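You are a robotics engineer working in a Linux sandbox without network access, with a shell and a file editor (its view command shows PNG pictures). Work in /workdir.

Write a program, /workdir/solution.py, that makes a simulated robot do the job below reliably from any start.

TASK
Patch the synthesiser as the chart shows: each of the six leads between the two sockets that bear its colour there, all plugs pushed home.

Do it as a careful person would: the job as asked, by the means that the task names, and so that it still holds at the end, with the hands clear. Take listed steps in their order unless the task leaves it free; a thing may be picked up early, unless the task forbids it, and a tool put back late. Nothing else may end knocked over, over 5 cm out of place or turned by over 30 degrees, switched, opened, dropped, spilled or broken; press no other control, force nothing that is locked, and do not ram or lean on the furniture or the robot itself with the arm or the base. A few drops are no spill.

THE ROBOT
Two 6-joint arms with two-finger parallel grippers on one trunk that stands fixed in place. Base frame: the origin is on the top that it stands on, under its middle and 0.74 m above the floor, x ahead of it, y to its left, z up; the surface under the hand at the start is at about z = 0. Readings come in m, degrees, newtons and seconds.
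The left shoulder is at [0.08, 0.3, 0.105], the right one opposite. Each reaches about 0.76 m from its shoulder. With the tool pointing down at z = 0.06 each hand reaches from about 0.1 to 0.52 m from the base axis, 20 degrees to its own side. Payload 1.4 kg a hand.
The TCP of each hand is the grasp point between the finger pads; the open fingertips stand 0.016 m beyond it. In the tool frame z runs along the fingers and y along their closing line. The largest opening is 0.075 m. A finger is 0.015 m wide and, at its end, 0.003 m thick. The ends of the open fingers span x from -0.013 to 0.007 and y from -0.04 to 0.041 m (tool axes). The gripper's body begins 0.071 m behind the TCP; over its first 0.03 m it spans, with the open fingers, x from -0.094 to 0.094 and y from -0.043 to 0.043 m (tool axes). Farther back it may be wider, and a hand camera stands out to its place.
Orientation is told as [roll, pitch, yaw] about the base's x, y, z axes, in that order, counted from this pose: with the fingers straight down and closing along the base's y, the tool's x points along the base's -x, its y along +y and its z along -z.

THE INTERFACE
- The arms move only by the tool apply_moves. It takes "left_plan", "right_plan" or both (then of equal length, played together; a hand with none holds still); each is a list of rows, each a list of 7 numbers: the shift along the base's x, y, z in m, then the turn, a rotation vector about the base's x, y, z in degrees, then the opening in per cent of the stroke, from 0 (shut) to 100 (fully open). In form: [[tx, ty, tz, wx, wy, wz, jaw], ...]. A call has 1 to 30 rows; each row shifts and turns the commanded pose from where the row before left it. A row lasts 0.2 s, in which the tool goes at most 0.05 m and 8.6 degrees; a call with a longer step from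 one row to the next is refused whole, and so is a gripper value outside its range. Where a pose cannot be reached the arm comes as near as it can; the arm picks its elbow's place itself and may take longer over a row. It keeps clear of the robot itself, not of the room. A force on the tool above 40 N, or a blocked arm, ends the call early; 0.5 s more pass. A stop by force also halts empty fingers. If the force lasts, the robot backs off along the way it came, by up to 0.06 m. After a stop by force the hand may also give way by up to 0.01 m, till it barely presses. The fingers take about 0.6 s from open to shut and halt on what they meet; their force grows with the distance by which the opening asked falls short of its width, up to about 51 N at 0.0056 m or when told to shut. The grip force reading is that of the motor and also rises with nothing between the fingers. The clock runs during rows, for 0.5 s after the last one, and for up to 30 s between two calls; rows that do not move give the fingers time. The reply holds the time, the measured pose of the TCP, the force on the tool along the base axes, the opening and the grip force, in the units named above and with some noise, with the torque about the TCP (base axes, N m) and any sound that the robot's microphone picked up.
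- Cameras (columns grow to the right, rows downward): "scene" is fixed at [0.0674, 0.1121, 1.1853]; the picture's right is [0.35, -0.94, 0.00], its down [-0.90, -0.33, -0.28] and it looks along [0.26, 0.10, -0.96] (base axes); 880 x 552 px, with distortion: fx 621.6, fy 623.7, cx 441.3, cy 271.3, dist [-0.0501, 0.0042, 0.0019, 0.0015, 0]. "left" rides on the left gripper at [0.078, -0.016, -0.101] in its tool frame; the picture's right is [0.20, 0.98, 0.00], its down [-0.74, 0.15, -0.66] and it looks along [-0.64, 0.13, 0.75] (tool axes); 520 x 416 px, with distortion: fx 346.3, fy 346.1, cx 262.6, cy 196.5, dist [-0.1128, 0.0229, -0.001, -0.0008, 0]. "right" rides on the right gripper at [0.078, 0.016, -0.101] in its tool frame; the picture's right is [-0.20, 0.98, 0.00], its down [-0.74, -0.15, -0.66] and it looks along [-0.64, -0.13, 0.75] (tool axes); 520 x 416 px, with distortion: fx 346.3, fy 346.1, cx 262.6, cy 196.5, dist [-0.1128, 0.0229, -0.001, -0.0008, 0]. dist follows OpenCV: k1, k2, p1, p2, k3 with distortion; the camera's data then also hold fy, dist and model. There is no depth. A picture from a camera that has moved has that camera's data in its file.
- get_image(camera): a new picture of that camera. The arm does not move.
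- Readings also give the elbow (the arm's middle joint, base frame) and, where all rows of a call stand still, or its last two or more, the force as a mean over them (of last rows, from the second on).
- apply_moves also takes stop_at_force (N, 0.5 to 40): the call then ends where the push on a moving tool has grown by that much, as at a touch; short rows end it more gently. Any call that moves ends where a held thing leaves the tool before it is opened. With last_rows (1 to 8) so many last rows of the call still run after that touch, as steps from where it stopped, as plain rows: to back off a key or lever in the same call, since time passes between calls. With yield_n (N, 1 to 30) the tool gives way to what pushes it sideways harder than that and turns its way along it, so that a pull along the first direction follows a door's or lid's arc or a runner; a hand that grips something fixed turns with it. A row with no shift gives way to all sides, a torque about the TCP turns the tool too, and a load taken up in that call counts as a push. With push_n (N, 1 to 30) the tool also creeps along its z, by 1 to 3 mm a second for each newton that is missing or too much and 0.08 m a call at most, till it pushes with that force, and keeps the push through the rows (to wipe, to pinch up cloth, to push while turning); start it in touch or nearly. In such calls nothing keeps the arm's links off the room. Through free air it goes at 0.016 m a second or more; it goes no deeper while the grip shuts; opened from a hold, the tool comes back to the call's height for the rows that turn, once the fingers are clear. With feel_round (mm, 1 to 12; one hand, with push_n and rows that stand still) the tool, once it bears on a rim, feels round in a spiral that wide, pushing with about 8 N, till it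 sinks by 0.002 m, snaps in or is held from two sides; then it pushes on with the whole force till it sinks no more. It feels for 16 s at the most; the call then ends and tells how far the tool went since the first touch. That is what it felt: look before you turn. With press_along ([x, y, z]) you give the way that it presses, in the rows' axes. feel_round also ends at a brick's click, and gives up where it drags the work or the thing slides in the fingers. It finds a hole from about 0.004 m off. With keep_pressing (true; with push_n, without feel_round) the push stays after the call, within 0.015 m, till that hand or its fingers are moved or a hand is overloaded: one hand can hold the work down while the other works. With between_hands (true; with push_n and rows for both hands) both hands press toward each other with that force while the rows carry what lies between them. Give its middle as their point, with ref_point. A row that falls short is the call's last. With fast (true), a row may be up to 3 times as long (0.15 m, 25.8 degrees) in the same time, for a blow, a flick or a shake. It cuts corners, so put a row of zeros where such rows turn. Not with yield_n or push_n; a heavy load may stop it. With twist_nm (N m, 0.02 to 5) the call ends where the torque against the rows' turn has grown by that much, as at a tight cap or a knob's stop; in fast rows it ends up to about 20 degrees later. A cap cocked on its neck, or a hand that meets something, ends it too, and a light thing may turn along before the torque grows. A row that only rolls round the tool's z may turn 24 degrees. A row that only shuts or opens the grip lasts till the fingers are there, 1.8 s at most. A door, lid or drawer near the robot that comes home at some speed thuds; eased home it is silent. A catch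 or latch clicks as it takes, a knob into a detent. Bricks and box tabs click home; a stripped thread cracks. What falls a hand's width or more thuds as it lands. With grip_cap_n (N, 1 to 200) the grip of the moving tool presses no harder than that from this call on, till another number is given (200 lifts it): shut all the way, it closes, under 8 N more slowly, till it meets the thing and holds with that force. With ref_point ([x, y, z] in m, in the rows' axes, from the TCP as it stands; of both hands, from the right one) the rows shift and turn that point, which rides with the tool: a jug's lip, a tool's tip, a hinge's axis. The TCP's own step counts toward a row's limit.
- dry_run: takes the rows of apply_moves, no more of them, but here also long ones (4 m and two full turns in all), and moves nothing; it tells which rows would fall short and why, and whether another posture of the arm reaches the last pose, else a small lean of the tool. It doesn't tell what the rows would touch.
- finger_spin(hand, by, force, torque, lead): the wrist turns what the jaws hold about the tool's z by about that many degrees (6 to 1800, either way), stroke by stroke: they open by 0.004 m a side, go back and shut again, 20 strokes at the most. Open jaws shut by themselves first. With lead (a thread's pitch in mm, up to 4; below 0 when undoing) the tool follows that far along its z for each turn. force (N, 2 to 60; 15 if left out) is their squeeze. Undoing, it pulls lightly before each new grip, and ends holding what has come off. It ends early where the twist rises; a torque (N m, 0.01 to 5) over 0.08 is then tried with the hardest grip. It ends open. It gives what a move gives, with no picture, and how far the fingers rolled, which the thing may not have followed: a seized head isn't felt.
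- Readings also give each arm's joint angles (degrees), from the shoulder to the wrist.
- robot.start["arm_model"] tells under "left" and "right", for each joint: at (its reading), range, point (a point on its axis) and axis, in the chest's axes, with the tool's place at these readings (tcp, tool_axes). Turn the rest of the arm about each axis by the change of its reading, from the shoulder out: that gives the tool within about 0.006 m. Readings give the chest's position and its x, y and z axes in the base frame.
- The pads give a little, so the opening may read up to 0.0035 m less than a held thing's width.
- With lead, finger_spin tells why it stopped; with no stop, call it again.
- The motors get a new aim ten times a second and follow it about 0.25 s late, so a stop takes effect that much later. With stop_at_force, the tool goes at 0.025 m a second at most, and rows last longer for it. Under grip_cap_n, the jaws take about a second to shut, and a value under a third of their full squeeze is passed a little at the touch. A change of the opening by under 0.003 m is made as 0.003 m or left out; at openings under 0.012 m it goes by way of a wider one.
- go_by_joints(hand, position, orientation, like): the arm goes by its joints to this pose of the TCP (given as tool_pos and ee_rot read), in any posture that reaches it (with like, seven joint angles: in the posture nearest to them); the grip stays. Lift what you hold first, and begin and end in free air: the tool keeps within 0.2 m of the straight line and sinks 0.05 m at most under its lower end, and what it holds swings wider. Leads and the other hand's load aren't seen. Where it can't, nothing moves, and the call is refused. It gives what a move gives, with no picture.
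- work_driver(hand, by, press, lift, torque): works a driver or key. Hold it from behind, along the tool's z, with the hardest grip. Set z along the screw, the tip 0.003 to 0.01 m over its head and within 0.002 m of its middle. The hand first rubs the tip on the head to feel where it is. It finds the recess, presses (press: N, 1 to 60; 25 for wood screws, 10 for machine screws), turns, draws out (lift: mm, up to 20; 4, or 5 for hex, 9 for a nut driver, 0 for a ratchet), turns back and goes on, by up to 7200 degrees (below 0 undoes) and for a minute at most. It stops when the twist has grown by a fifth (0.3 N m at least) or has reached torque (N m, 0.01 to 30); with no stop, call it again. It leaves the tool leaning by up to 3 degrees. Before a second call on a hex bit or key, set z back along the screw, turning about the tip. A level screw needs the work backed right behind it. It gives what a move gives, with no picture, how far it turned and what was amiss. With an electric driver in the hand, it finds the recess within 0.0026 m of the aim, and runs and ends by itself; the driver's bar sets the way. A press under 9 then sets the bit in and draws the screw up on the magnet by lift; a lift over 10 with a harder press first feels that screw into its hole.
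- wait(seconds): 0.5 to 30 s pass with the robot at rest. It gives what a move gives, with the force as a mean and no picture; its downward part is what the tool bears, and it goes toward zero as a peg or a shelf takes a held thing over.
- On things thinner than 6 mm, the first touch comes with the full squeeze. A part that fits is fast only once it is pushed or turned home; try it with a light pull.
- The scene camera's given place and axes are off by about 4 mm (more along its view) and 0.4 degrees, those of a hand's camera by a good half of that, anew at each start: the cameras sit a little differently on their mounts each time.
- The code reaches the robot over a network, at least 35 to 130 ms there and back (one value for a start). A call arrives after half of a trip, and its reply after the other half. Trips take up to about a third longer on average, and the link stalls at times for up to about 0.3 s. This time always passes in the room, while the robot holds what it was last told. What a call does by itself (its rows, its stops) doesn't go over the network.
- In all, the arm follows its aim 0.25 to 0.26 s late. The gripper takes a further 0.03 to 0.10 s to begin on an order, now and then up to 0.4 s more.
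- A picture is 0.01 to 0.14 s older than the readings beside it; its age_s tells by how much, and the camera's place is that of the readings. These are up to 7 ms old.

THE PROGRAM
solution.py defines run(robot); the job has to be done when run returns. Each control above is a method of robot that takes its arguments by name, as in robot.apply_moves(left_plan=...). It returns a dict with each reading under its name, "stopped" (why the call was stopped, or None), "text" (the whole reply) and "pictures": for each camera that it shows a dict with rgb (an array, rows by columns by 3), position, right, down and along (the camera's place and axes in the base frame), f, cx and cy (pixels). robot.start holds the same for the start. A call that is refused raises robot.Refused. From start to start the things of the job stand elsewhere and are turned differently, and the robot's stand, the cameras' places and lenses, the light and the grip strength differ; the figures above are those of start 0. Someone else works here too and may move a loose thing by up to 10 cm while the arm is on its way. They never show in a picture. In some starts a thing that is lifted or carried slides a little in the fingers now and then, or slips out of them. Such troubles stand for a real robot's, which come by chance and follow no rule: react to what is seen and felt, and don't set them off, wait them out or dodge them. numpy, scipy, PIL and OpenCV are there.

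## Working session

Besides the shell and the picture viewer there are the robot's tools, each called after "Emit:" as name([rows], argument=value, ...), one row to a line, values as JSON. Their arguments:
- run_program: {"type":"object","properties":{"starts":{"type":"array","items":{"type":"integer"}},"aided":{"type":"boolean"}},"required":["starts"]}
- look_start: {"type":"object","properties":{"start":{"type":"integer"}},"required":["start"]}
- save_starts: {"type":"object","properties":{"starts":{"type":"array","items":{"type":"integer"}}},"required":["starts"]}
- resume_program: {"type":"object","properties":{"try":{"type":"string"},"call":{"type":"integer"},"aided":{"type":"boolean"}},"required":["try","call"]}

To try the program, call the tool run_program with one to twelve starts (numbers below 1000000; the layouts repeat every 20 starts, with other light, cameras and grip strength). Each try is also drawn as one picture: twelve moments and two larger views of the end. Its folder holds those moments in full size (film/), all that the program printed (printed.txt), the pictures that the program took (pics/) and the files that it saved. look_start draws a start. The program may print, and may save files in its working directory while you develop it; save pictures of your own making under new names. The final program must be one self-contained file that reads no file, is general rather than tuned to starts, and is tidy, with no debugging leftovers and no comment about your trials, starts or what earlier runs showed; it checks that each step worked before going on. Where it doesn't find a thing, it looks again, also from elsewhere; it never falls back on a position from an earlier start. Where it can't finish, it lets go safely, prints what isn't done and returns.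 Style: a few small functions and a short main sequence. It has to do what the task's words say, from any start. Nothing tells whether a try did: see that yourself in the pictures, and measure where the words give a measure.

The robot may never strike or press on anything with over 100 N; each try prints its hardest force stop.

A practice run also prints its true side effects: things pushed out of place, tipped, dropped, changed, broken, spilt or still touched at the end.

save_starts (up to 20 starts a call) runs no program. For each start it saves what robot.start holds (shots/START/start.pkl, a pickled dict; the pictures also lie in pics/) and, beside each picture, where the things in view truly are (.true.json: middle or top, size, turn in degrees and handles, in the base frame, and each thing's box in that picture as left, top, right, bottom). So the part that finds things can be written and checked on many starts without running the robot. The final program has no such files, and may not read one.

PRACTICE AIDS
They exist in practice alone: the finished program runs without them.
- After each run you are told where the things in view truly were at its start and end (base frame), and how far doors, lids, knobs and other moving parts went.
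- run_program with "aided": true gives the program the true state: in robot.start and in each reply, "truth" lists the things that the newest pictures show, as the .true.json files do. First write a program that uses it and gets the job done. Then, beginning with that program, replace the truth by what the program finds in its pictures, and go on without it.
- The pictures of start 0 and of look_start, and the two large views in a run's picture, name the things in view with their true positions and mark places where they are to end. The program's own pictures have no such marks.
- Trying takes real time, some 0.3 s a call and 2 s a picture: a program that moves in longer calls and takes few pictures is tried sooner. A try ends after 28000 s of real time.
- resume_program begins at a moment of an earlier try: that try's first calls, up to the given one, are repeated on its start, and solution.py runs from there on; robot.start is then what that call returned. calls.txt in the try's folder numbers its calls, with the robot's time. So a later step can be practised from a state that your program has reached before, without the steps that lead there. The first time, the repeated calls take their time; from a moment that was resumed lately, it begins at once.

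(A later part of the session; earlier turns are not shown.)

```bash
cd /workdir; cat build.sh; cat p1_arm.py
```

```text
#!/bin/bash
cd /workdir; cat p1_arm.py p2_see.py "$@" > solution.py; python3 -c "import solution"
"""Patch the synthesiser as its chart shows.

The hand cameras find the socket grid, which also serves to calibrate both arms, and read the
chart. The left hand takes each plug, stands it upright in its fingers against a wall of the
synthesiser and pushes it home. The right hand fetches plugs that lie out of the left one's reach.
Lengths are in metres and angles in degrees; a pose is a position and a rotation matrix.
"""
import itertools

import cv2
import numpy as np
from scipy.optimize import least_squares
from scipy.spatial.transform import Rotation

X, Y, Z = np.eye(3)

# The arm. Its joints: base, shoulder, elbow, wrist pitch, wrist swing, wrist roll.
UPPER_ARM, FOREARM, WRIST = 0.264, np.array([0.245, 0, 0.06]), 0.074
PADS = 0.012 * Z                                  # the point that holds a plug, seen from the TCP
HAND = np.array([0.044, 0, 0.1663]) + PADS
TOOL_AHEAD = np.array([[0, 0, 1.0], [0, 1, 0], [-1, 0, 0]])
TOOL_DOWN = np.diag([-1.0, 1, -1])
LOWEST = np.array([-130, -60, -70, -88, -88, -118.0])
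HIGHEST = np.array([130, 110, 51, 88, 88, 118.0])
STROKE = 0.075
# Outlines in tool axes, from the pads: a finger as (x, thickness, z), then body and camera.
FINGER = np.array([[[-0.004, 0.003, 0.004], [0.007, 0.003, 0.004]],
                   [[-0.026, 0.009, -0.026], [0.010, 0.009, -0.026]],
                   [[-0.045, 0.024, -0.060], [0.013, 0.024, -0.060]],
                   [[-0.045, 0.026, -0.085], [0.016, 0.026, -0.085]]])
BODY = np.array([[x, y, z] for x in (-0.094, -0.045, 0.02) for y in (-0.043, 0, 0.043)
                 for z in (-0.068, -0.12)]
                + [[x, y, z] for x, z in ((0.09, -0.105), (0.1, -0.14)) for y in (-0.04, 0, 0.04)])


class Trouble(Exception):
    """A step did not work out."""


def unit(v):
    return np.asarray(v, float) / np.linalg.norm(v)


def distance(a, b):
    return float(np.linalg.norm(np.subtract(a, b)))


def turn(vector):
    """The rotation matrix of a rotation vector."""
    return cv2.Rodrigues(np.radians(np.asarray(vector, float)))[0]


def turn_vector(R):
    return np.degrees(cv2.Rodrigues(R)[0].ravel())


def frame(z, x):
    """Axes with z as given and x as near to the given one as can be."""
    z = unit(z)
    x = unit(x - z * np.dot(x, z))
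    return np.column_stack([x, np.cross(z, x), z])


def heading(degrees, dip=0.0):
    a, d = np.radians(degrees), np.radians(dip)
    return np.array([np.cos(a) * np.cos(d), np.sin(a) * np.cos(d), -np.sin(d)])


def bearing(v):
    return np.degrees(np.arctan2(v[1], v[0]))


def forward(foot, q):
    """The pose of the pads at these joint angles."""
    base = turn(q[0] * Z)
    upper, fore, wrist = (base @ turn(a * Y) for a in np.cumsum(q[1:4]))
    R = wrist @ turn(q[4] * Z) @ turn(q[5] * X) @ TOOL_AHEAD
    links = 0.02 * base[:, 0] + UPPER_ARM * upper[:, 2] + fore @ FOREARM + WRIST * wrist[:, 0]
    return foot + links + R @ HAND, R


def inverse(foot, p, R):
    """The joint angles for one or many poses of the pads; NaN beyond the arm's length."""
    x, y, z = np.moveaxis(p - R @ HAND - foot, -1, 0)
    base, (mx, my, mz) = np.arctan2(y, x), (R @ TOOL_AHEAD.T).T.swapaxes(0, 1)
    ahead, aside = np.cos(base) * mx + np.sin(base) * my, np.cos(base) * my - np.sin(base) * mx
    pitch = np.arctan2(-mz[0], ahead[0])
    pitch = pitch + 2 * np.pi * (pitch < -2)
    u, v = np.hypot(x, y) - 0.02 - WRIST * np.cos(pitch), z + WRIST * np.sin(pitch)
    d, a, b = np.hypot(u, v), UPPER_ARM, np.linalg.norm(FOREARM)
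    with np.errstate(invalid="ignore"):
        shoulder = np.arctan2(u, v) - np.arccos((a * a + d * d - b * b) / (2 * a * d))
        elbow = np.arccos((d * d - a * a - b * b) / (2 * a * b)) - np.arctan2(FOREARM[0], FOREARM[2])
        return np.degrees([base, shoulder, elbow, pitch - shoulder - elbow,
                           np.arcsin(aside[0]), np.arctan2(-aside[2], aside[1])]).T


def finger_points(width):
    """Corner points of both fingers at this opening: finger, station, corner, xyz."""
    inner = FINGER * [1, 0, 1]
    one = np.concatenate([inner, FINGER], axis=1) + Y * width / 2
    return np.array([one, one * [1, -1, 1]])


class Arm:
    """One arm with its camera. Poses are true ones: the readings put right by `errors`."""

    def __init__(self, robot, name):
        self.robot, self.name = robot, name
        start = robot.start
        base_joint = start["arm_model"][name]["point"][0]
        self.foot = np.add(start["chest position"], np.multiply(base_joint, [1, 1, 0]))
        self.errors = np.zeros(15)       # of the joints' zeros, the camera's turn and place, and the foot's place
        self.white = np.ones(3)          # the colour of the panel in this camera
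        self.opening = STROKE
        self.note(start)
        self.first = self.aim = p, R = self.read
        camera = start["pictures"][name]
        self.mount = R.T @ (camera["position"] - p), R.T @ camera_axes(camera)

    def note(self, reply):
        roll, pitch, yaw = reply[self.name + "_ee_rot"]
        R = turn(yaw * Z) @ turn(pitch * Y) @ turn(roll * X) @ TOOL_DOWN
        self.read = reply[self.name + "_tool_pos"] + R @ PADS, R
        self.width, self.force = reply[self.name + "_grip_width"], reply[self.name + "_ft_force"]

    def pose_at(self, q):
        return forward(self.foot + self.errors[12:], q + self.errors[:6])

    def joints(self, p, R):
        return inverse(self.foot + self.errors[12:], p, R) - self.errors[:6]

    def true_pose(self, read=None):
        return self.pose_at(inverse(self.foot, *(read or self.read)))

    def camera_pose(self, p, R):
        return p + R @ (self.mount[0] + self.errors[9:12]), R @ turn(self.errors[6:9]) @ self.mount[1]

    def slack(self, p, R):
        """How far the nearest joint is from its limit at this pose."""
        q = self.joints(p, R)
        return np.nan_to_num(np.minimum(q - LOWEST, HIGHEST - q).min(-1), nan=-90)

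    def outward(self, p):
        return unit((p - self.foot) * [1, 1, 0])

    def reachable(self, p, R):
        """The pose leant, and if need be moved, outward or inward as little as it takes to be in reach."""
        out = self.outward(p)
        for shift, lean in itertools.product((0, 0.03, -0.03, 0.06, -0.06, 0.1), sorted(range(-40, 80, 2), key=abs)):
            pose = p + out * shift, turn(lean * np.cross(out, Z)) @ R
            if self.slack(*pose) > 2:
                return pose
        raise Trouble(f"the {self.name} hand cannot reach {np.round(p, 3)}")

    def follow(self, poses, step=0.04, **options):
        """Go through these poses, in rows of at most `step`; gives the replies' text."""
        rows = []
        for pose in poses:
            if self.slack(*pose) < 0:
                raise Trouble(f"the {self.name} hand cannot reach {np.round(pose[0], 3)}")
        for pose in poses:
            (p0, R0), (p1, R1) = self.aim, forward(self.foot, self.joints(*pose))
            shift, twist = p1 - R1 @ PADS - p0 + R0 @ PADS, turn_vector(R1 @ R0.T)
            count = 1 + int(max(np.linalg.norm(shift) / step, np.linalg.norm(twist) / 8))
            rows += [np.r_[shift, twist] / count] * count
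            self.aim = p1, R1
        return "".join(self.send(rows[i:i + 30], **options) for i in range(0, len(rows), 30))

    def send(self, rows, **options):
        plan = [[*map(float, row), 100 * self.opening / STROKE] for row in rows]
        reply = self.robot.apply_moves(**{self.name + "_plan": plan}, **options)
        self.note(reply)
        if reply["stopped"] or "out of reach" in reply["text"]:
            self.aim = self.read
            raise Trouble(f"the {self.name} arm stopped short: {reply['stopped']}")
        return reply["text"]

    def grip(self, opening, squeeze=200):
        self.opening = opening
        self.send([np.zeros(6)], grip_cap_n=squeeze)

    def shift(self, by, step=0.02):
        """Move the aim by this much, whatever the hand touches."""
        p, R = self.true_pose(self.aim)
        return self.follow([(p + by, R)], step)

    def lift(self, by):
        """Stop pressing and rise this far from where the hand is."""
        self.follow([(self.true_pose()[0] + Z * by, self.true_pose(self.aim)[1])], 0.02)

    def go(self, p, R, step=0.02):
        """Go from free air straight to a nearby pose, making up for the arm's sag."""
        self.aim = self.read
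        self.follow([(p, R)], step)

    def way(self, p, R, height):
        """Poses that lead up to `height`, across and down to the given pose."""
        p0, R0 = self.true_pose()
        q0, q1 = self.joints(p0, R0), self.joints(*self.reachable(p, R))
        top0, top1 = (np.r_[a[:2], max(a[2], height)] for a in (p0, p))
        radii = [distance(a[:2], self.foot[:2]) for a in (p0, p)]
        bearings = [bearing(a - self.foot) for a in (p0, p)]
        poses = [(p0 + (top0 - p0) * k, R0) for k in (0.25, 0.5, 1) if height > p0[2]]
        count = 1 + int(max(distance(top0, top1) / 0.035, np.abs(q1 - q0).max() / 7))
        for k in np.linspace(0, 1, count + 1)[1:]:
            radius, angle, z = (np.interp(k, (0, 1), pair) for pair in (radii, bearings, (top0[2], top1[2])))
            poses.append((np.r_[(self.foot + radius * heading(angle))[:2], z],
                          self.pose_at(q0 + (q1 - q0) * k)[1]))
        poses += [(top1 + (p - top1) * k, R) for k in (0.5, 0.75, 1) if height > p[2]]
        return [self.reachable(*pose) for pose in poses]

    def travel(self, p, R, height=0.16):
        self.aim = self.read
        self.follow(self.way(p, R, height))

    def view_pose(self, eye, target, camera_side=None):
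        """The pose that puts the camera near `eye` with `target` in sight beyond the fingers."""
        sight = unit([0, -0.22, 1])

        def misfit(q):
            place, axes = self.camera_pose(*self.pose_at(q))
            return np.r_[(place - eye) * 4, (axes @ sight - unit(target - place)) * 5,
                         (q[5] - (camera_side or 0)) * (0.02 if camera_side else 0.002)]

        guess = [np.clip(bearing(eye - self.foot), -90, 90), 0, 0, 50, 0, camera_side or 0]
        return self.pose_at(least_squares(misfit, guess, bounds=(LOWEST + 7, HIGHEST - 7), max_nfev=30).x)

    def look(self):
        return View(self, self.robot.get_image(camera=self.name)["pictures"][self.name])


def camera_axes(camera):
    left, _, right = np.linalg.svd(np.column_stack([camera["right"], camera["down"], camera["along"]]))
    return left @ right
```

```bash
cd /workdir; cat p2_see.py
```

```text
# The synthesiser, in its own axes: from the middle of the socket grid, x away from the robot.
COLUMNS, ROWS, COLUMN_PITCH, ROW_PITCH = 6, 3, 0.046, 0.036
SOCKETS = list(itertools.product(range(COLUMNS), range(ROWS)))
PANEL_Z, BOARD_Z = 0.061, 0.009
CASE = np.array([[-0.066, -0.15], [0.105, 0.15]])
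BOARD = np.array([[-0.16, -0.375], [0.14, 0.375]])
KNOB_X, KNOB_TOP = 0.083, 0.014
MAP_CORNER, MAP_SIZE, MAP_PIXEL = np.array([-0.064, -0.136, 0]), (264, 544), 0.0005
# The chart behind it shows the panel a little enlarged.
CHART_FOOT, CHART_UP, CHART_MIDDLE, CHART_SCALE = np.array([0.19, 0, -PANEL_Z]), heading(0, -60), 0.148, 1.25
WOOD_HUE = 50
# A plug, from the middle of its body: rings of (place along it, half of a flat, corner radius).
PIN_TIP, BODY_HALF, PLUG_HALF = 0.026, 0.012, 0.006
PLUG_PARTS = [[(end * place, 0.0035, radius) for end in (1, -1)
               for place, radius in ((0.012, 0.0005), (0.0112, 0.0018), (0.0098, 0.0025))],
              [(-0.012, 0, 0.0042), (-0.024, 0, 0.0026)],
              [(-0.024, 0, 0.0018), (-0.030, 0, 0.0018)]]


def blur(image, sigma):
    return cv2.GaussianBlur(image, (0, 0), sigma)


def ramp(x):
    return np.clip(0.5 + 0.5 * x, 0, 1)


def peaks(score, least, spacing):
    """Rows and columns of the local maxima."""
    return np.argwhere((score > least) & (score == cv2.dilate(score, np.ones((spacing, spacing)))))


def refined(score, row, column):
    """The place (column, row) of a maximum to a fraction of a pixel."""
    lines = score[row, column - 1:column + 2], score[row - 1:row + 2, column]
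    return [at + (a - c) / (2 * (a - 2 * b + c) - 1e-9) for at, (a, b, c) in zip((column, row), lines)]


def crisp(rgb):
    """The picture with its grain smoothed and its blurred edges made steps again."""
    smooth, window = blur(rgb, 0.8), np.ones((5, 5))
    low, high = cv2.erode(smooth, window), cv2.dilate(smooth, window)
    share = ((smooth - low).sum(2) / ((high - low).sum(2) + 1e-3))[..., None]
    edge = (high - low).min(2, keepdims=True) > 20
    return np.where(edge, np.where(share < 0.5, low, high), smooth)


def tint(rgb):
    """Hue and saturation of white-balanced colours as complex numbers; shade leaves them alike."""
    r, g, b = np.moveaxis(rgb, -1, 0)
    return (r - g + 1j * (r + g - 2 * b) / 3 ** 0.5) / (r + g + b + 3)


def hue_gap(a, b):
    return np.abs(np.angle(a * np.conj(b), deg=True))


class View:
    """An undistorted picture of a hand camera and where it was taken from."""

    def __init__(self, arm, camera):
        self.arm = arm
        self.K = np.array([[camera["f"], 0, camera["cx"]], [0, camera["fy"], camera["cy"]], [0, 0, 1]])
        self.size = camera["rgb"].shape[1::-1]
        maps = cv2.initUndistortRectifyMap(self.K, np.array(camera["dist"]), None, self.K, self.size, cv2.CV_32FC1)
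        self.rgb = cv2.remap(camera["rgb"], *maps, cv2.INTER_CUBIC).astype(np.float32)
        R = camera_axes(camera) @ arm.mount[1].T
        self.read = camera["position"] - R @ arm.mount[0], R
        self.place, self.axes = arm.camera_pose(*arm.true_pose(self.read))
        self.open = np.ones(self.size[::-1], np.float32)          # 1 where no gripper hides the room
        self.open[int(0.77 * self.size[1]):] = 0
        self.hide_fingers(*self.tool(), arm.width)
        self.masks, self.tints = {}, None

    def tool(self):
        offset, axes = self.arm.camera_pose(np.zeros(3), np.eye(3))
        R = self.axes @ axes.T
        return self.place - R @ offset, R

    def pixels(self, points):
        seen = (points - self.place) @ self.axes @ self.K.T
        return seen[..., :2] / np.maximum(seen[..., 2:], 1e-3)

    def at_height(self, pixel, z):
        ray = self.axes @ np.linalg.solve(self.K, np.r_[pixel, 1])
        return self.place + ray * (z - self.place[2]) / min(ray[2], -1e-3)

    def scale(self, point):
        """Pixels per metre at this point."""
        return self.K[0, 0] / max((point - self.place) @ self.axes[:, 2], 1e-3)

    def hide_fingers(self, p, R, width):
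        for finger in finger_points(width):
            for station in range(len(finger) - 1):
                corners = self.pixels(p + finger[station:station + 2].reshape(-1, 3) @ R.T)
                outline = cv2.convexHull(np.clip(corners, -5000, 5000).astype(np.int32))
                cv2.fillConvexPoly(self.open, outline, 0)
                cv2.polylines(self.open, [outline], True, 0, 6)

    def shows(self, points):
        pixels = np.clip(self.pixels(points), 0, np.subtract(self.size, 1)).astype(int)
        inside = ((pixels > 8) & (pixels < np.subtract(self.size, 8))).all(-1)
        return inside & (self.open[pixels[..., 1], pixels[..., 0]] > 0)

    def flat(self, image, corner, across, down, size):
        """`image` as it lies on a plane; `across` and `down` are the steps of one pixel there."""
        H = self.K @ self.axes.T @ np.column_stack([across, down, corner - self.place])
        return cv2.warpPerspective(image, H, size, flags=cv2.INTER_LINEAR | cv2.WARP_INVERSE_MAP)

    def colour(self, colour):
        """How surely each pixel has this lead's colour, from 0 to 1."""
        if self.tints is None:
            self.tints = tint(crisp(self.rgb) / self.arm.white.astype(np.float32))
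        if colour not in self.masks:
            tints = self.tints
            woody = hue_gap(colour, np.exp(1j * np.radians(WOOD_HUE))) < 40
            least, hues = (0.7, 12) if woody else (0.5, 24)
            mask = ramp((abs(tints) / abs(colour) - least) / 0.15) * ramp((hues - hue_gap(tints, colour)) / 3)
            self.masks[colour] = blur((mask * (self.rgb.max(2) > 5)).astype(np.float32), 0.6)
        return self.masks[colour]


def socket_place(column, row):
    return np.array([((ROWS - 1) / 2 - row) * ROW_PITCH, ((COLUMNS - 1) / 2 - column) * COLUMN_PITCH, 0])


def socket_marks(view, around):
    """Points at panel height where the picture shows a dark hole in a ring."""
    radius = np.hypot(*np.mgrid[-15:16, -15:16]) * MAP_PIXEL
    pattern = -0.9 / (1 + np.exp((radius - 0.0026) / 0.0003)) - 0.45 * np.exp(-((radius - 0.0055) / 0.0006) ** 2)
    corner, size = around - [0.17, 0.3, 0], (680, 1200)
    grey = view.flat(view.rgb.mean(2), corner, X * MAP_PIXEL, Y * MAP_PIXEL, size)
    score = cv2.matchTemplate(grey, pattern.astype(np.float32), cv2.TM_CCOEFF_NORMED)
    marks = [corner + np.r_[np.add(refined(score, row, column), 15), 0] * MAP_PIXEL
             for row, column in peaks(score[1:-1, 1:-1], 0.6, 15) + 1
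             if grey[row:row + 31, column:column + 31].std() > 4]
    return np.array([mark for mark in marks if view.shows(mark)]).reshape(-1, 3)


def lattice(marks):
    """The largest set of marks that are neighbours as sockets are: {mark's index: (column, row)}."""
    best, pitch = {}, np.array([ROW_PITCH, COLUMN_PITCH])
    for seed in range(len(marks)):
        cells, queue = {seed: (0, 0)}, [seed]
        for i in queue:
            for across, down in ((1, 0), (-1, 0), (0, 1), (0, -1)):
                misses = np.linalg.norm((marks - marks[i])[:, :2] / pitch + [down, across], axis=1)
                j, cell = misses.argmin(), (cells[i][0] + across, cells[i][1] + down)
                if misses[j] < 0.3 and j not in cells and cell not in cells.values():
                    cells[j] = cell
                    queue.append(j)
        best = max(best, cells, key=len)
    return best


def sight_grid(view, origin, whole):
    """The camera's pose in the synthesiser's axes from the socket grid, or None."""
    marks = socket_marks(view, origin)
    found = lattice(marks)
    if len(found) < 8:
        return None
    cells = np.array(list(found.values()))
    cells -= cells.min(0)
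    spare = np.array([COLUMNS, ROWS]) - 1 - cells.max(0)
    if spare.min() < 0 or spare[1] > 1 or whole and spare.any():
        return None
    points, pixels = np.array([socket_place(*cell) for cell in cells]), view.pixels(marks[list(found)])
    guess = cv2.Rodrigues(view.axes.T)[0], (view.axes.T @ (origin - view.place)).reshape(3, 1)
    _, spin, offset = cv2.solvePnP(points, pixels, view.K, None, *guess, True)
    if np.std(cv2.projectPoints(points, spin, offset, view.K, None)[0][:, 0] - pixels) > 0.25:
        return None
    axes = cv2.Rodrigues(spin)[0].T
    place = -axes @ offset.ravel()

    def doubt(shift):
        """Sockets that would be in sight but were not found, and the way from the arm's own belief."""
        unfound = np.array([socket_place(*cell) - shift for cell in SOCKETS]) - place
        return (view.shows(unfound @ axes @ view.axes.T + view.place).sum()
                + (distance(origin + place + shift, view.place) / 0.02) ** 2)

    shifts = [socket_place(*cell) - socket_place(0, 0) for cell in np.ndindex(*spare + 1)]
    return place + min(shifts, key=doubt), axes


class Synth:
    """Where the synthesiser stands, how its panel looks and which plugs are in it."""

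    def __init__(self, origin):
        self.origin, self.axes = origin, np.eye(3)
        self.sightings = []              # (view, the camera's pose in the synthesiser's axes)
        self.colours = []
        self.plugged = {}                # socket: colour

    def point(self, local):
        return self.origin + local @ self.axes.T

    def local(self, points):
        return (points - self.origin) @ self.axes

    def socket(self, socket):
        return self.point(socket_place(*socket))

    def outside(self, points, box):
        """How far points lie outside a rectangle on the table; below zero inside it."""
        xy = self.local(points)[..., :2]
        return np.maximum(box[0] - xy, xy - box[1]).max(-1)

    def ground(self, points):
        """The height of what lies under these points."""
        return np.where(self.outside(points, CASE) < 0, PANEL_Z, BOARD_Z * (self.outside(points, BOARD) < 0))

    def calibrate(self, arms):
        """Fit the synthesiser's pose and the arms' errors to all sightings of the grid."""
        usual = np.tile([1, 0.7, 0.7, 3, 1.5, 4, 0.2, 0.2, 0.2, 0.0015, 0.0015, 0.002, 0.03, 0.03, 0.01], len(arms))
        usual, ahead = np.r_[1, 1, 0.3, 1, 30, usual], 0.135 * Z

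        def adopt(x):
            x = x * usual
            self.origin, self.axes = np.r_[x[:2], PANEL_Z], turn(x[2:5])
            for arm, errors in zip(arms, x[5:].reshape(len(arms), -1)):
                arm.errors = errors

        def misfit(x):
            adopt(x)
            misses = [x] + [(arm.true_pose(arm.first)[0] - arm.first[0]) / 0.005 for arm in arms]
            for view, (place, axes) in self.sightings:
                p, R = view.arm.camera_pose(*view.arm.true_pose(view.read))
                misses += [(self.point(place + axes @ ahead) - p - R @ ahead) / 0.0007,
                           turn_vector(self.axes @ axes @ R.T) / 0.2]
            return np.concatenate(misses)

        start = np.concatenate([self.origin[:2], turn_vector(self.axes)] + [arm.errors for arm in arms])
        adopt(least_squares(misfit, start / usual, loss="soft_l1", f_scale=3, max_nfev=8).x)
        for view, (place, axes) in self.sightings:
            view.place, view.axes = self.point(place), self.axes @ axes

    def on_panel(self, view, image):
        return view.flat(image, self.point(MAP_CORNER), *self.axes.T[:2] * MAP_PIXEL, MAP_SIZE)

    def print_on_panel(self, view):
        """The panel's lettering from above, free of light and shade, and where it is in sight."""
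        grey = self.on_panel(view, view.rgb.mean(2))
        paper = blur(cv2.dilate(grey, np.ones((15, 15))), 5)
        return grey / (paper + 1), cv2.erode(self.on_panel(view, view.open), np.ones((5, 5))) > 0.99

    def learn_panel(self, arms):
        """Make a map of the empty panel and take each camera's white from it."""
        prints = [self.print_on_panel(view) for view, _ in self.sightings]
        weights = [seen * view.scale(self.origin) ** 4 for (_, seen), (view, _) in zip(prints, self.sightings)]
        total = sum(weights) + 1
        self.map = ((sum(w * image for w, (image, _) in zip(weights, prints)) + 1) / total).astype(np.float32)
        for arm in arms:
            white = np.median(np.concatenate([self.on_panel(view, view.rgb)[seen] for (_, seen), (view, _)
                                              in zip(prints, self.sightings) if view.arm is arm]), axis=0)
            arm.white = white / white.mean()

    def locate(self, view):
        """Put the view's pose right by the lettering between the cables; False if too little shows."""
        image, seen = self.print_on_panel(view)
        for colour in self.colours:
            seen &= self.on_panel(view, view.colour(colour)) < 0.3
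        half, reach, points, matches = 14, 12, [], []
        for row, column in itertools.product(*(range(half, n - half, half) for n in image.shape)):
            patch = np.s_[row - half:row + half + 1, column - half:column + half + 1]
            top, left = max(row - half - reach, 0), max(column - half - reach, 0)
            if not seen[patch].all() or image[patch].std() < 0.07:
                continue
            region = self.map[top:row + half + reach + 1, left:column + half + reach + 1]
            score = cv2.matchTemplate(region, image[patch], cv2.TM_CCOEFF_NORMED)
            i, j = np.unravel_index(score.argmax(), score.shape)
            if score[i, j] > 0.75 and 0 < i < score.shape[0] - 1 and 0 < j < score.shape[1] - 1:
                points.append([*np.add(refined(score, i, j), [left + half, top + half]), 0])
                matches.append([column, row, 0])
        if len(points) < 8:
            return False
        points, matches = (self.point(MAP_CORNER + np.array(a) * MAP_PIXEL) for a in (points, matches))
        pixels, place, axes = view.pixels(matches), view.place, view.axes

        def misfit(x):
            view.place, view.axes = place + x[:3] * 0.002, turn(x[3:] * 0.4) @ axes
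            return np.r_[x, (view.pixels(points) - pixels).ravel() / 0.5]

        rough = least_squares(misfit, np.zeros(6), loss="soft_l1").x
        misses = misfit(least_squares(misfit, rough, loss="cauchy").x)[6:].reshape(-1, 2)
        if (np.linalg.norm(misses, axis=1) < 2).sum() >= max(8, len(points) / 2):
            return True
        view.place, view.axes = place, axes
        return False


def chart_tints(view, synth):
    """{socket: its tint on the chart}, for the sockets that this view shows clearly."""
    pixel, size = 0.001, (560, 320)
    across, down = -synth.axes[:, 1] * pixel, -synth.axes @ CHART_UP * pixel
    corner = synth.point(CHART_FOOT + CHART_UP * CHART_MIDDLE) - across * size[0] / 2 - down * size[1] / 2
    image = blur(view.flat(view.rgb, corner, across, down, size), 1.5) / view.arm.white
    seen = cv2.erode(view.flat(view.open, corner, across, down, size), np.ones((7, 7))) > 0.99
    tints, grey = tint(image), image.mean(2)
    strong = blur(np.minimum(abs(tints), 0.3) * seen, 2)
    dark = seen * (1 - blur(grey, 3) / (cv2.morphologyEx(grey, cv2.MORPH_CLOSE, np.ones((31, 31))) + 1))
    grid = np.array([socket_place(*socket) for socket in SOCKETS])
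    knobs = grid[::ROWS] * Y + KNOB_X * X
    layouts = np.array(list(itertools.product(np.arange(0.9, 1.11, 0.02), np.arange(-0.06, 0.07, 0.02),
                                              range(-100, 101, 2), range(-30, 31, 2))))

    def spots(points, layouts):
        """Rows and columns of the panel's points on a chart so scaled, turned and shifted."""
        scale, skew, right, lower = layouts.T[..., None]
        at = -(points[:, 1] + 1j * points[:, 0]) * CHART_SCALE / pixel * (scale + 1j * skew) + right + 1j * lower
        return (at.imag + size[1] / 2).astype(int), (at.real + size[0] / 2).astype(int)

    best = layouts[(strong[spots(grid, layouts)].sum(1) + dark[spots(knobs, layouts)].sum(1)).argmax()]
    at, discs = spots(grid, best), dark[spots(knobs, best)] > 0.3
    if not discs[0] or not discs[-1] or discs.sum() < 4 or (strong[at] > 0.15).sum() < 7:
        return {}
    return {socket: complex(value) for socket, value, clear in zip(SOCKETS, tints[at], seen[at]) if clear}


def pair_up(tints):
    """{colour: its two sockets}, or None unless the tints tell six leads."""
    marked, leads = {socket: value for socket, value in tints.items() if abs(value) > 0.15}, {}
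    for value in marked.values():
        alike = [other for other in marked if hue_gap(marked[other], value) < 9]
        if len(alike) != 2:
            return None
        leads[(marked[alike[0]] + marked[alike[1]]) / 2] = alike
    return leads if len(leads) == 6 else None


def ring(place, half, radius):
    angles = np.radians(np.arange(15, 360, 30))
    circle = np.column_stack([np.cos(angles), np.sin(angles)])
    return np.column_stack([np.sign(circle) * half + circle * radius, np.full(len(angles), place)])


PLUG_SHAPE = [np.concatenate([ring(*r) for r in part]) for part in PLUG_PARTS]


class Plug:
    """A plug's pose: the middle of its body, and axes with z toward the pin and y across a flat."""

    def __init__(self, middle, axis, flat=None):
        flat = np.cross(Z, axis) if flat is None else flat
        self.middle, self.axes = np.asarray(middle, float), frame(axis, np.cross(flat, axis))
        self.axis = self.axes[:, 2]
        self.tip = self.middle + PIN_TIP * self.axis

    def moved(self, shift, swing=0.0, dip=0.0):
        return Plug(self.middle + shift, heading(bearing(self.axis) + swing, dip - np.degrees(np.arcsin(self.axis[2]))))

    def carried(self, p, R):
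        """This plug, given in tool axes, with the tool at this pose."""
        return Plug(p + R @ self.middle, R @ self.axis, R @ self.axes[:, 1])

    def shifted(self, by):
        return Plug(self.middle + by, self.axis, self.axes[:, 1])

    def angle(self):
        """The angle from the fingers to this plug, given in tool axes; above 0 toward the camera."""
        return np.degrees(np.arctan2(self.axis[0], self.axis[2]))

    def parts(self):
        return [self.middle + part @ self.axes.T for part in PLUG_SHAPE]

    def depth(self, view, pixels):
        """How many pixels deep these pixels lie inside the plug's outline."""
        depths = []
        for part in self.parts():
            hull = cv2.convexHull(view.pixels(part).astype(np.float32))[:, 0]
            edges = np.roll(hull, -1, axis=0) - hull
            inward = edges[:, ::-1] * [-1, 1] / (np.linalg.norm(edges, axis=1, keepdims=True) + 1e-9)
            depths.append((inward @ pixels.T - (inward * hull).sum(1, keepdims=True)).min(0))
        return np.max(depths, axis=0)


class Patch:
    """The pixels of one view round a plug, to hold its outline against."""

    def __init__(self, view, colour, colours, middle, size=0.036, held=False):
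        self.view, self.scale = view, view.scale(middle)
        centre, radius = view.pixels(middle), size * self.scale
        stride = 1 + int(radius / 60)
        low = np.clip(centre - radius, 0, view.size).astype(int)
        high = np.clip(centre + radius, 0, view.size).astype(int)
        rows, columns = np.mgrid[low[1]:high[1]:stride, low[0]:high[0]:stride].reshape(2, -1)
        mine = view.colour(colour)[rows, columns]
        others = sum(view.colour(other)[rows, columns] for other in colours if other != colour)
        use = (mine > 0.5) | ((view.open[rows, columns] > 0) | held) & (others < 0.5)
        self.pixels, self.mine = np.column_stack([columns, rows])[use].astype(float), mine[use]
        self.full_area = 0.28 * (radius / stride) ** 2

    def misfit(self, plug, softness=1.5):
        return (ramp(plug.depth(self.view, self.pixels) / softness) - self.mine) / self.full_area ** 0.5

    def match(self, plug):
        """1 where the colour fills the outline and ends there, 0 or less where it doesn't."""
        depth = plug.depth(self.view, self.pixels)
        inside, border = depth > 0.5, (depth < -1) & (depth > -1 - 0.003 * self.scale)
        if inside.sum() < 0.2 * self.full_area or not border.any():
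            return 0.0
        return self.mine[inside].mean() - self.mine[border].mean()


def fit_plug(patches, plug_at, count, beliefs=lambda plug: []):
    """The plug, out of those that `plug_at` gives for `count` numbers near 0, that fits best."""
    def misfit(x, softness):
        plug = plug_at(x)
        return np.concatenate([x * 0.005, beliefs(plug)] + [patch.misfit(plug, softness) for patch in patches])

    x = np.zeros(count)
    for softness in (4, 1.5):
        x = least_squares(lambda y: misfit(y - 10, softness), x + 10, diff_step=0.01, max_nfev=10, ftol=1e-4).x - 10
    return plug_at(x)


def fit_loose_plug(views, colour, synth, guess):
    """A lying plug's pose from one or more views, and how well the worst of them bears it out."""
    patches = [Patch(view, colour, synth.colours, guess.middle) for view in views]

    def rests(plug):
        above = min(plug.tip[2] - 0.002, *np.concatenate(plug.parts())[:, 2]) - synth.ground(plug.middle)
        return [above * (3 if len(views) > 1 else 50),
                plug.axis[2] * (1 if plug.axis[2] > 0 else 0.02 if len(views) > 1 else 0.2)]

    starts = [Plug(guess.middle, heading(bearing(guess.axis), dip)) for dip in (3, 30)[:len(views)]]
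    fits = [fit_plug(patches, lambda x: start.moved(x[:3] * 0.002, 5 * x[3], 5 * x[4]), 5, rests) for start in starts]
    plug = min(fits, key=lambda fit: sum(np.square(patch.misfit(fit)).sum() for patch in patches))
    return plug, min(patch.match(plug) for patch in patches)


def refit_close(view, colour, synth, guess):
    """A loose plug's pose put right in the directions that a close view can tell."""
    patch = Patch(view, colour, synth.colours, guess.middle)
    across = frame(guess.middle - view.place, view.axes[:, 0])[:, :2]
    starts = [guess.moved(across @ step * 0.004) for step in itertools.product(range(-2, 3), repeat=2)]
    start = min(starts, key=lambda plug: np.square(patch.misfit(plug, 4)).sum())
    plug = fit_plug([patch], lambda x: start.moved(across @ x[:2] * 0.002, 5 * x[2]), 3)
    return plug, patch.match(plug)


def refit_held(view, colour, synth, guess):
    """A held plug's place put right across the line of sight, and how well the picture bears it out."""
    patch = Patch(view, colour, synth.colours, guess.middle, 0.03)
    across = frame(guess.middle - view.place, view.axes[:, 0])[:, :2]
    steps = np.array(list(itertools.product(range(-4, 5), repeat=2))) * 0.002
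    step = min(steps, key=lambda step: np.square(patch.misfit(guess.shifted(across @ step), 4)).sum() + 300 * step @ step)
    plug = fit_plug([patch], lambda x: guess.shifted(across @ (step + x * 0.002)), 2)
    return plug, patch.match(plug)


def loose_plugs(view, colour, synth):
    """The plugs of this colour that lie in sight and are in no socket."""
    mask = (view.colour(colour) > 0.5).astype(np.uint8)
    thickness = blur(cv2.distanceTransform(mask, cv2.DIST_L2, cv2.DIST_MASK_PRECISE), 1.5)
    standing = [view.pixels(synth.socket(s) + Z * h) for s, c in synth.plugged.items() if c == colour
                for h in (0.005, 0.015, 0.025)]
    found = []
    for row, column in sorted(peaks(thickness, 1.2, 7), key=lambda at: -thickness[tuple(at)])[:25]:
        pixel = np.array([column, row], float)
        for level in (PANEL_Z, BOARD_Z, 0):
            middle = view.at_height(pixel, level + PLUG_HALF)
            if synth.ground(middle) >= level:
                break
        size = view.scale(middle) * PLUG_HALF
        behind = synth.local(middle) - CHART_FOOT
        if (not 0.45 < thickness[row, column] / size < 1.5 or distance(middle, view.place) > 0.65
                or behind[0] > 0 and abs(behind[1]) < 0.24
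                or any(distance(pixel, spot) < 1.3 * size for spot in standing)
                or any(distance(middle, plug.middle) < 0.012 for plug in found)):
            continue
        patch = Patch(view, colour, synth.colours, middle)
        guesses = sorted((Plug(middle, heading(angle)) for angle in range(0, 360, 20)),
                         key=lambda plug: np.square(patch.misfit(plug)).sum())
        if patch.match(guesses[0]) < 0.3:
            continue
        turned = next(guess for guess in guesses if guess.axis @ guesses[0].axis < -0.7)
        plug, match = min((fit_loose_plug([view], colour, synth, guess) for guess in (guesses[0], turned)),
                          key=lambda fit: np.square(patch.misfit(fit[0])).sum())
        if match > 0.6 and all(distance(plug.middle, other.middle) > 0.009 for other in found):
            found.append(plug)
    return found


def in_fingers(angle, middle=(0, 0, 0), place=0.0):
    """A plug in tool axes, at this angle to the fingers and with the pads at this place along it."""
    axis = turn(Y * angle) @ Z
    return Plug(middle - axis * place, axis, Y)


def held_plug(view, colour, synth, guess, on_panel=False):
    """The plug in the fingers, in tool axes, by its front edge. It shows its distance only `on_panel`."""
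    p, R = view.tool()
    start = guess.carried(p, R)
    across = frame(start.middle - view.place, view.axes[:, 0])[:, :2]
    patch = Patch(view, colour, synth.colours, p - 0.014 * across[:, 1], 0.014, held=True)

    def plug_at(x):
        shift = across @ x * 0.002
        if on_panel:
            tip, eye = synth.local(start.tip + shift)[2], synth.local(view.place)[2]
            shift += (start.tip + shift - view.place) * tip / (eye - tip)
        return Plug(start.middle + shift, start.axis, R[:, 1])

    first = min(np.outer(range(-5, 6), (0, 1)), key=lambda x: np.square(patch.misfit(plug_at(x), 4)).sum())
    plug = fit_plug([patch], lambda x: plug_at(first + x), 2)
    return Plug((plug.middle - p) @ R, guess.axis, Y), patch.match(plug)


def pin_angle(view, held):
    """The held plug's angle to the fingers, from how much of its pin shows beyond its body."""
    p, R = view.tool()
    plug = held.carried(p, R)
    along = unit(view.pixels(plug.tip) - view.pixels(plug.middle))
    scale = view.scale(plug.tip) * 0.001

    def showing(plug):
        front = (view.pixels(plug.parts()[0]) @ along).max()
        return front, view.pixels(plug.tip - 0.0017 * plug.axis) @ along + 1.7 * scale - front

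    start = view.pixels(plug.middle + 0.018 * plug.axis)
    start += along * (showing(plug)[0] - start @ along)
    lengths, sides = np.arange(0, 20, 0.25) * scale, np.arange(-5, 5.1, 0.5) * scale
    grid = (start + lengths[:, None, None] * along + sides[:, None] * along[::-1] * [-1, 1]).astype(np.float32)
    strip = cv2.remap(blur(view.rgb.mean(2), 0.7), grid, None, cv2.INTER_LINEAR)
    left, right = strip[:, 1:4].mean(1, keepdims=True), strip[:, -4:-1].mean(1, keepdims=True)
    contrast = np.abs(strip - (left + right) / 2)[:, 7:-7].mean(1) - np.abs(left - right)[:, 0] / 2
    clutter = np.abs(strip - np.median(strip, axis=1, keepdims=True))[:, 3:-3].mean(1)
    end = max(range(10, len(lengths) - 14), key=lambda i: contrast[i - 10:i].mean() - 2 * clutter[i + 3:i + 14].mean())
    strength = contrast[end - 10:end].mean()
    DBG.update(strip=strip,contrast=contrast,length=0,least=strength,cl=clutter[end + 3:end + 14].mean())
    if strength < 0.05 * strip.mean() + 2 * clutter[end + 3:end + 14].mean():
        return None
    length = lengths[end - 4 + np.argmax(contrast[end - 4:] < 0.35 * strength)]
    DBG.update(length=length/scale)
    angles = np.arange(-20, 51, 5)
    return np.interp(length, [showing(in_fingers(angle, held.middle).carried(p, R))[1] for angle in angles], angles)
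DBG={}
```

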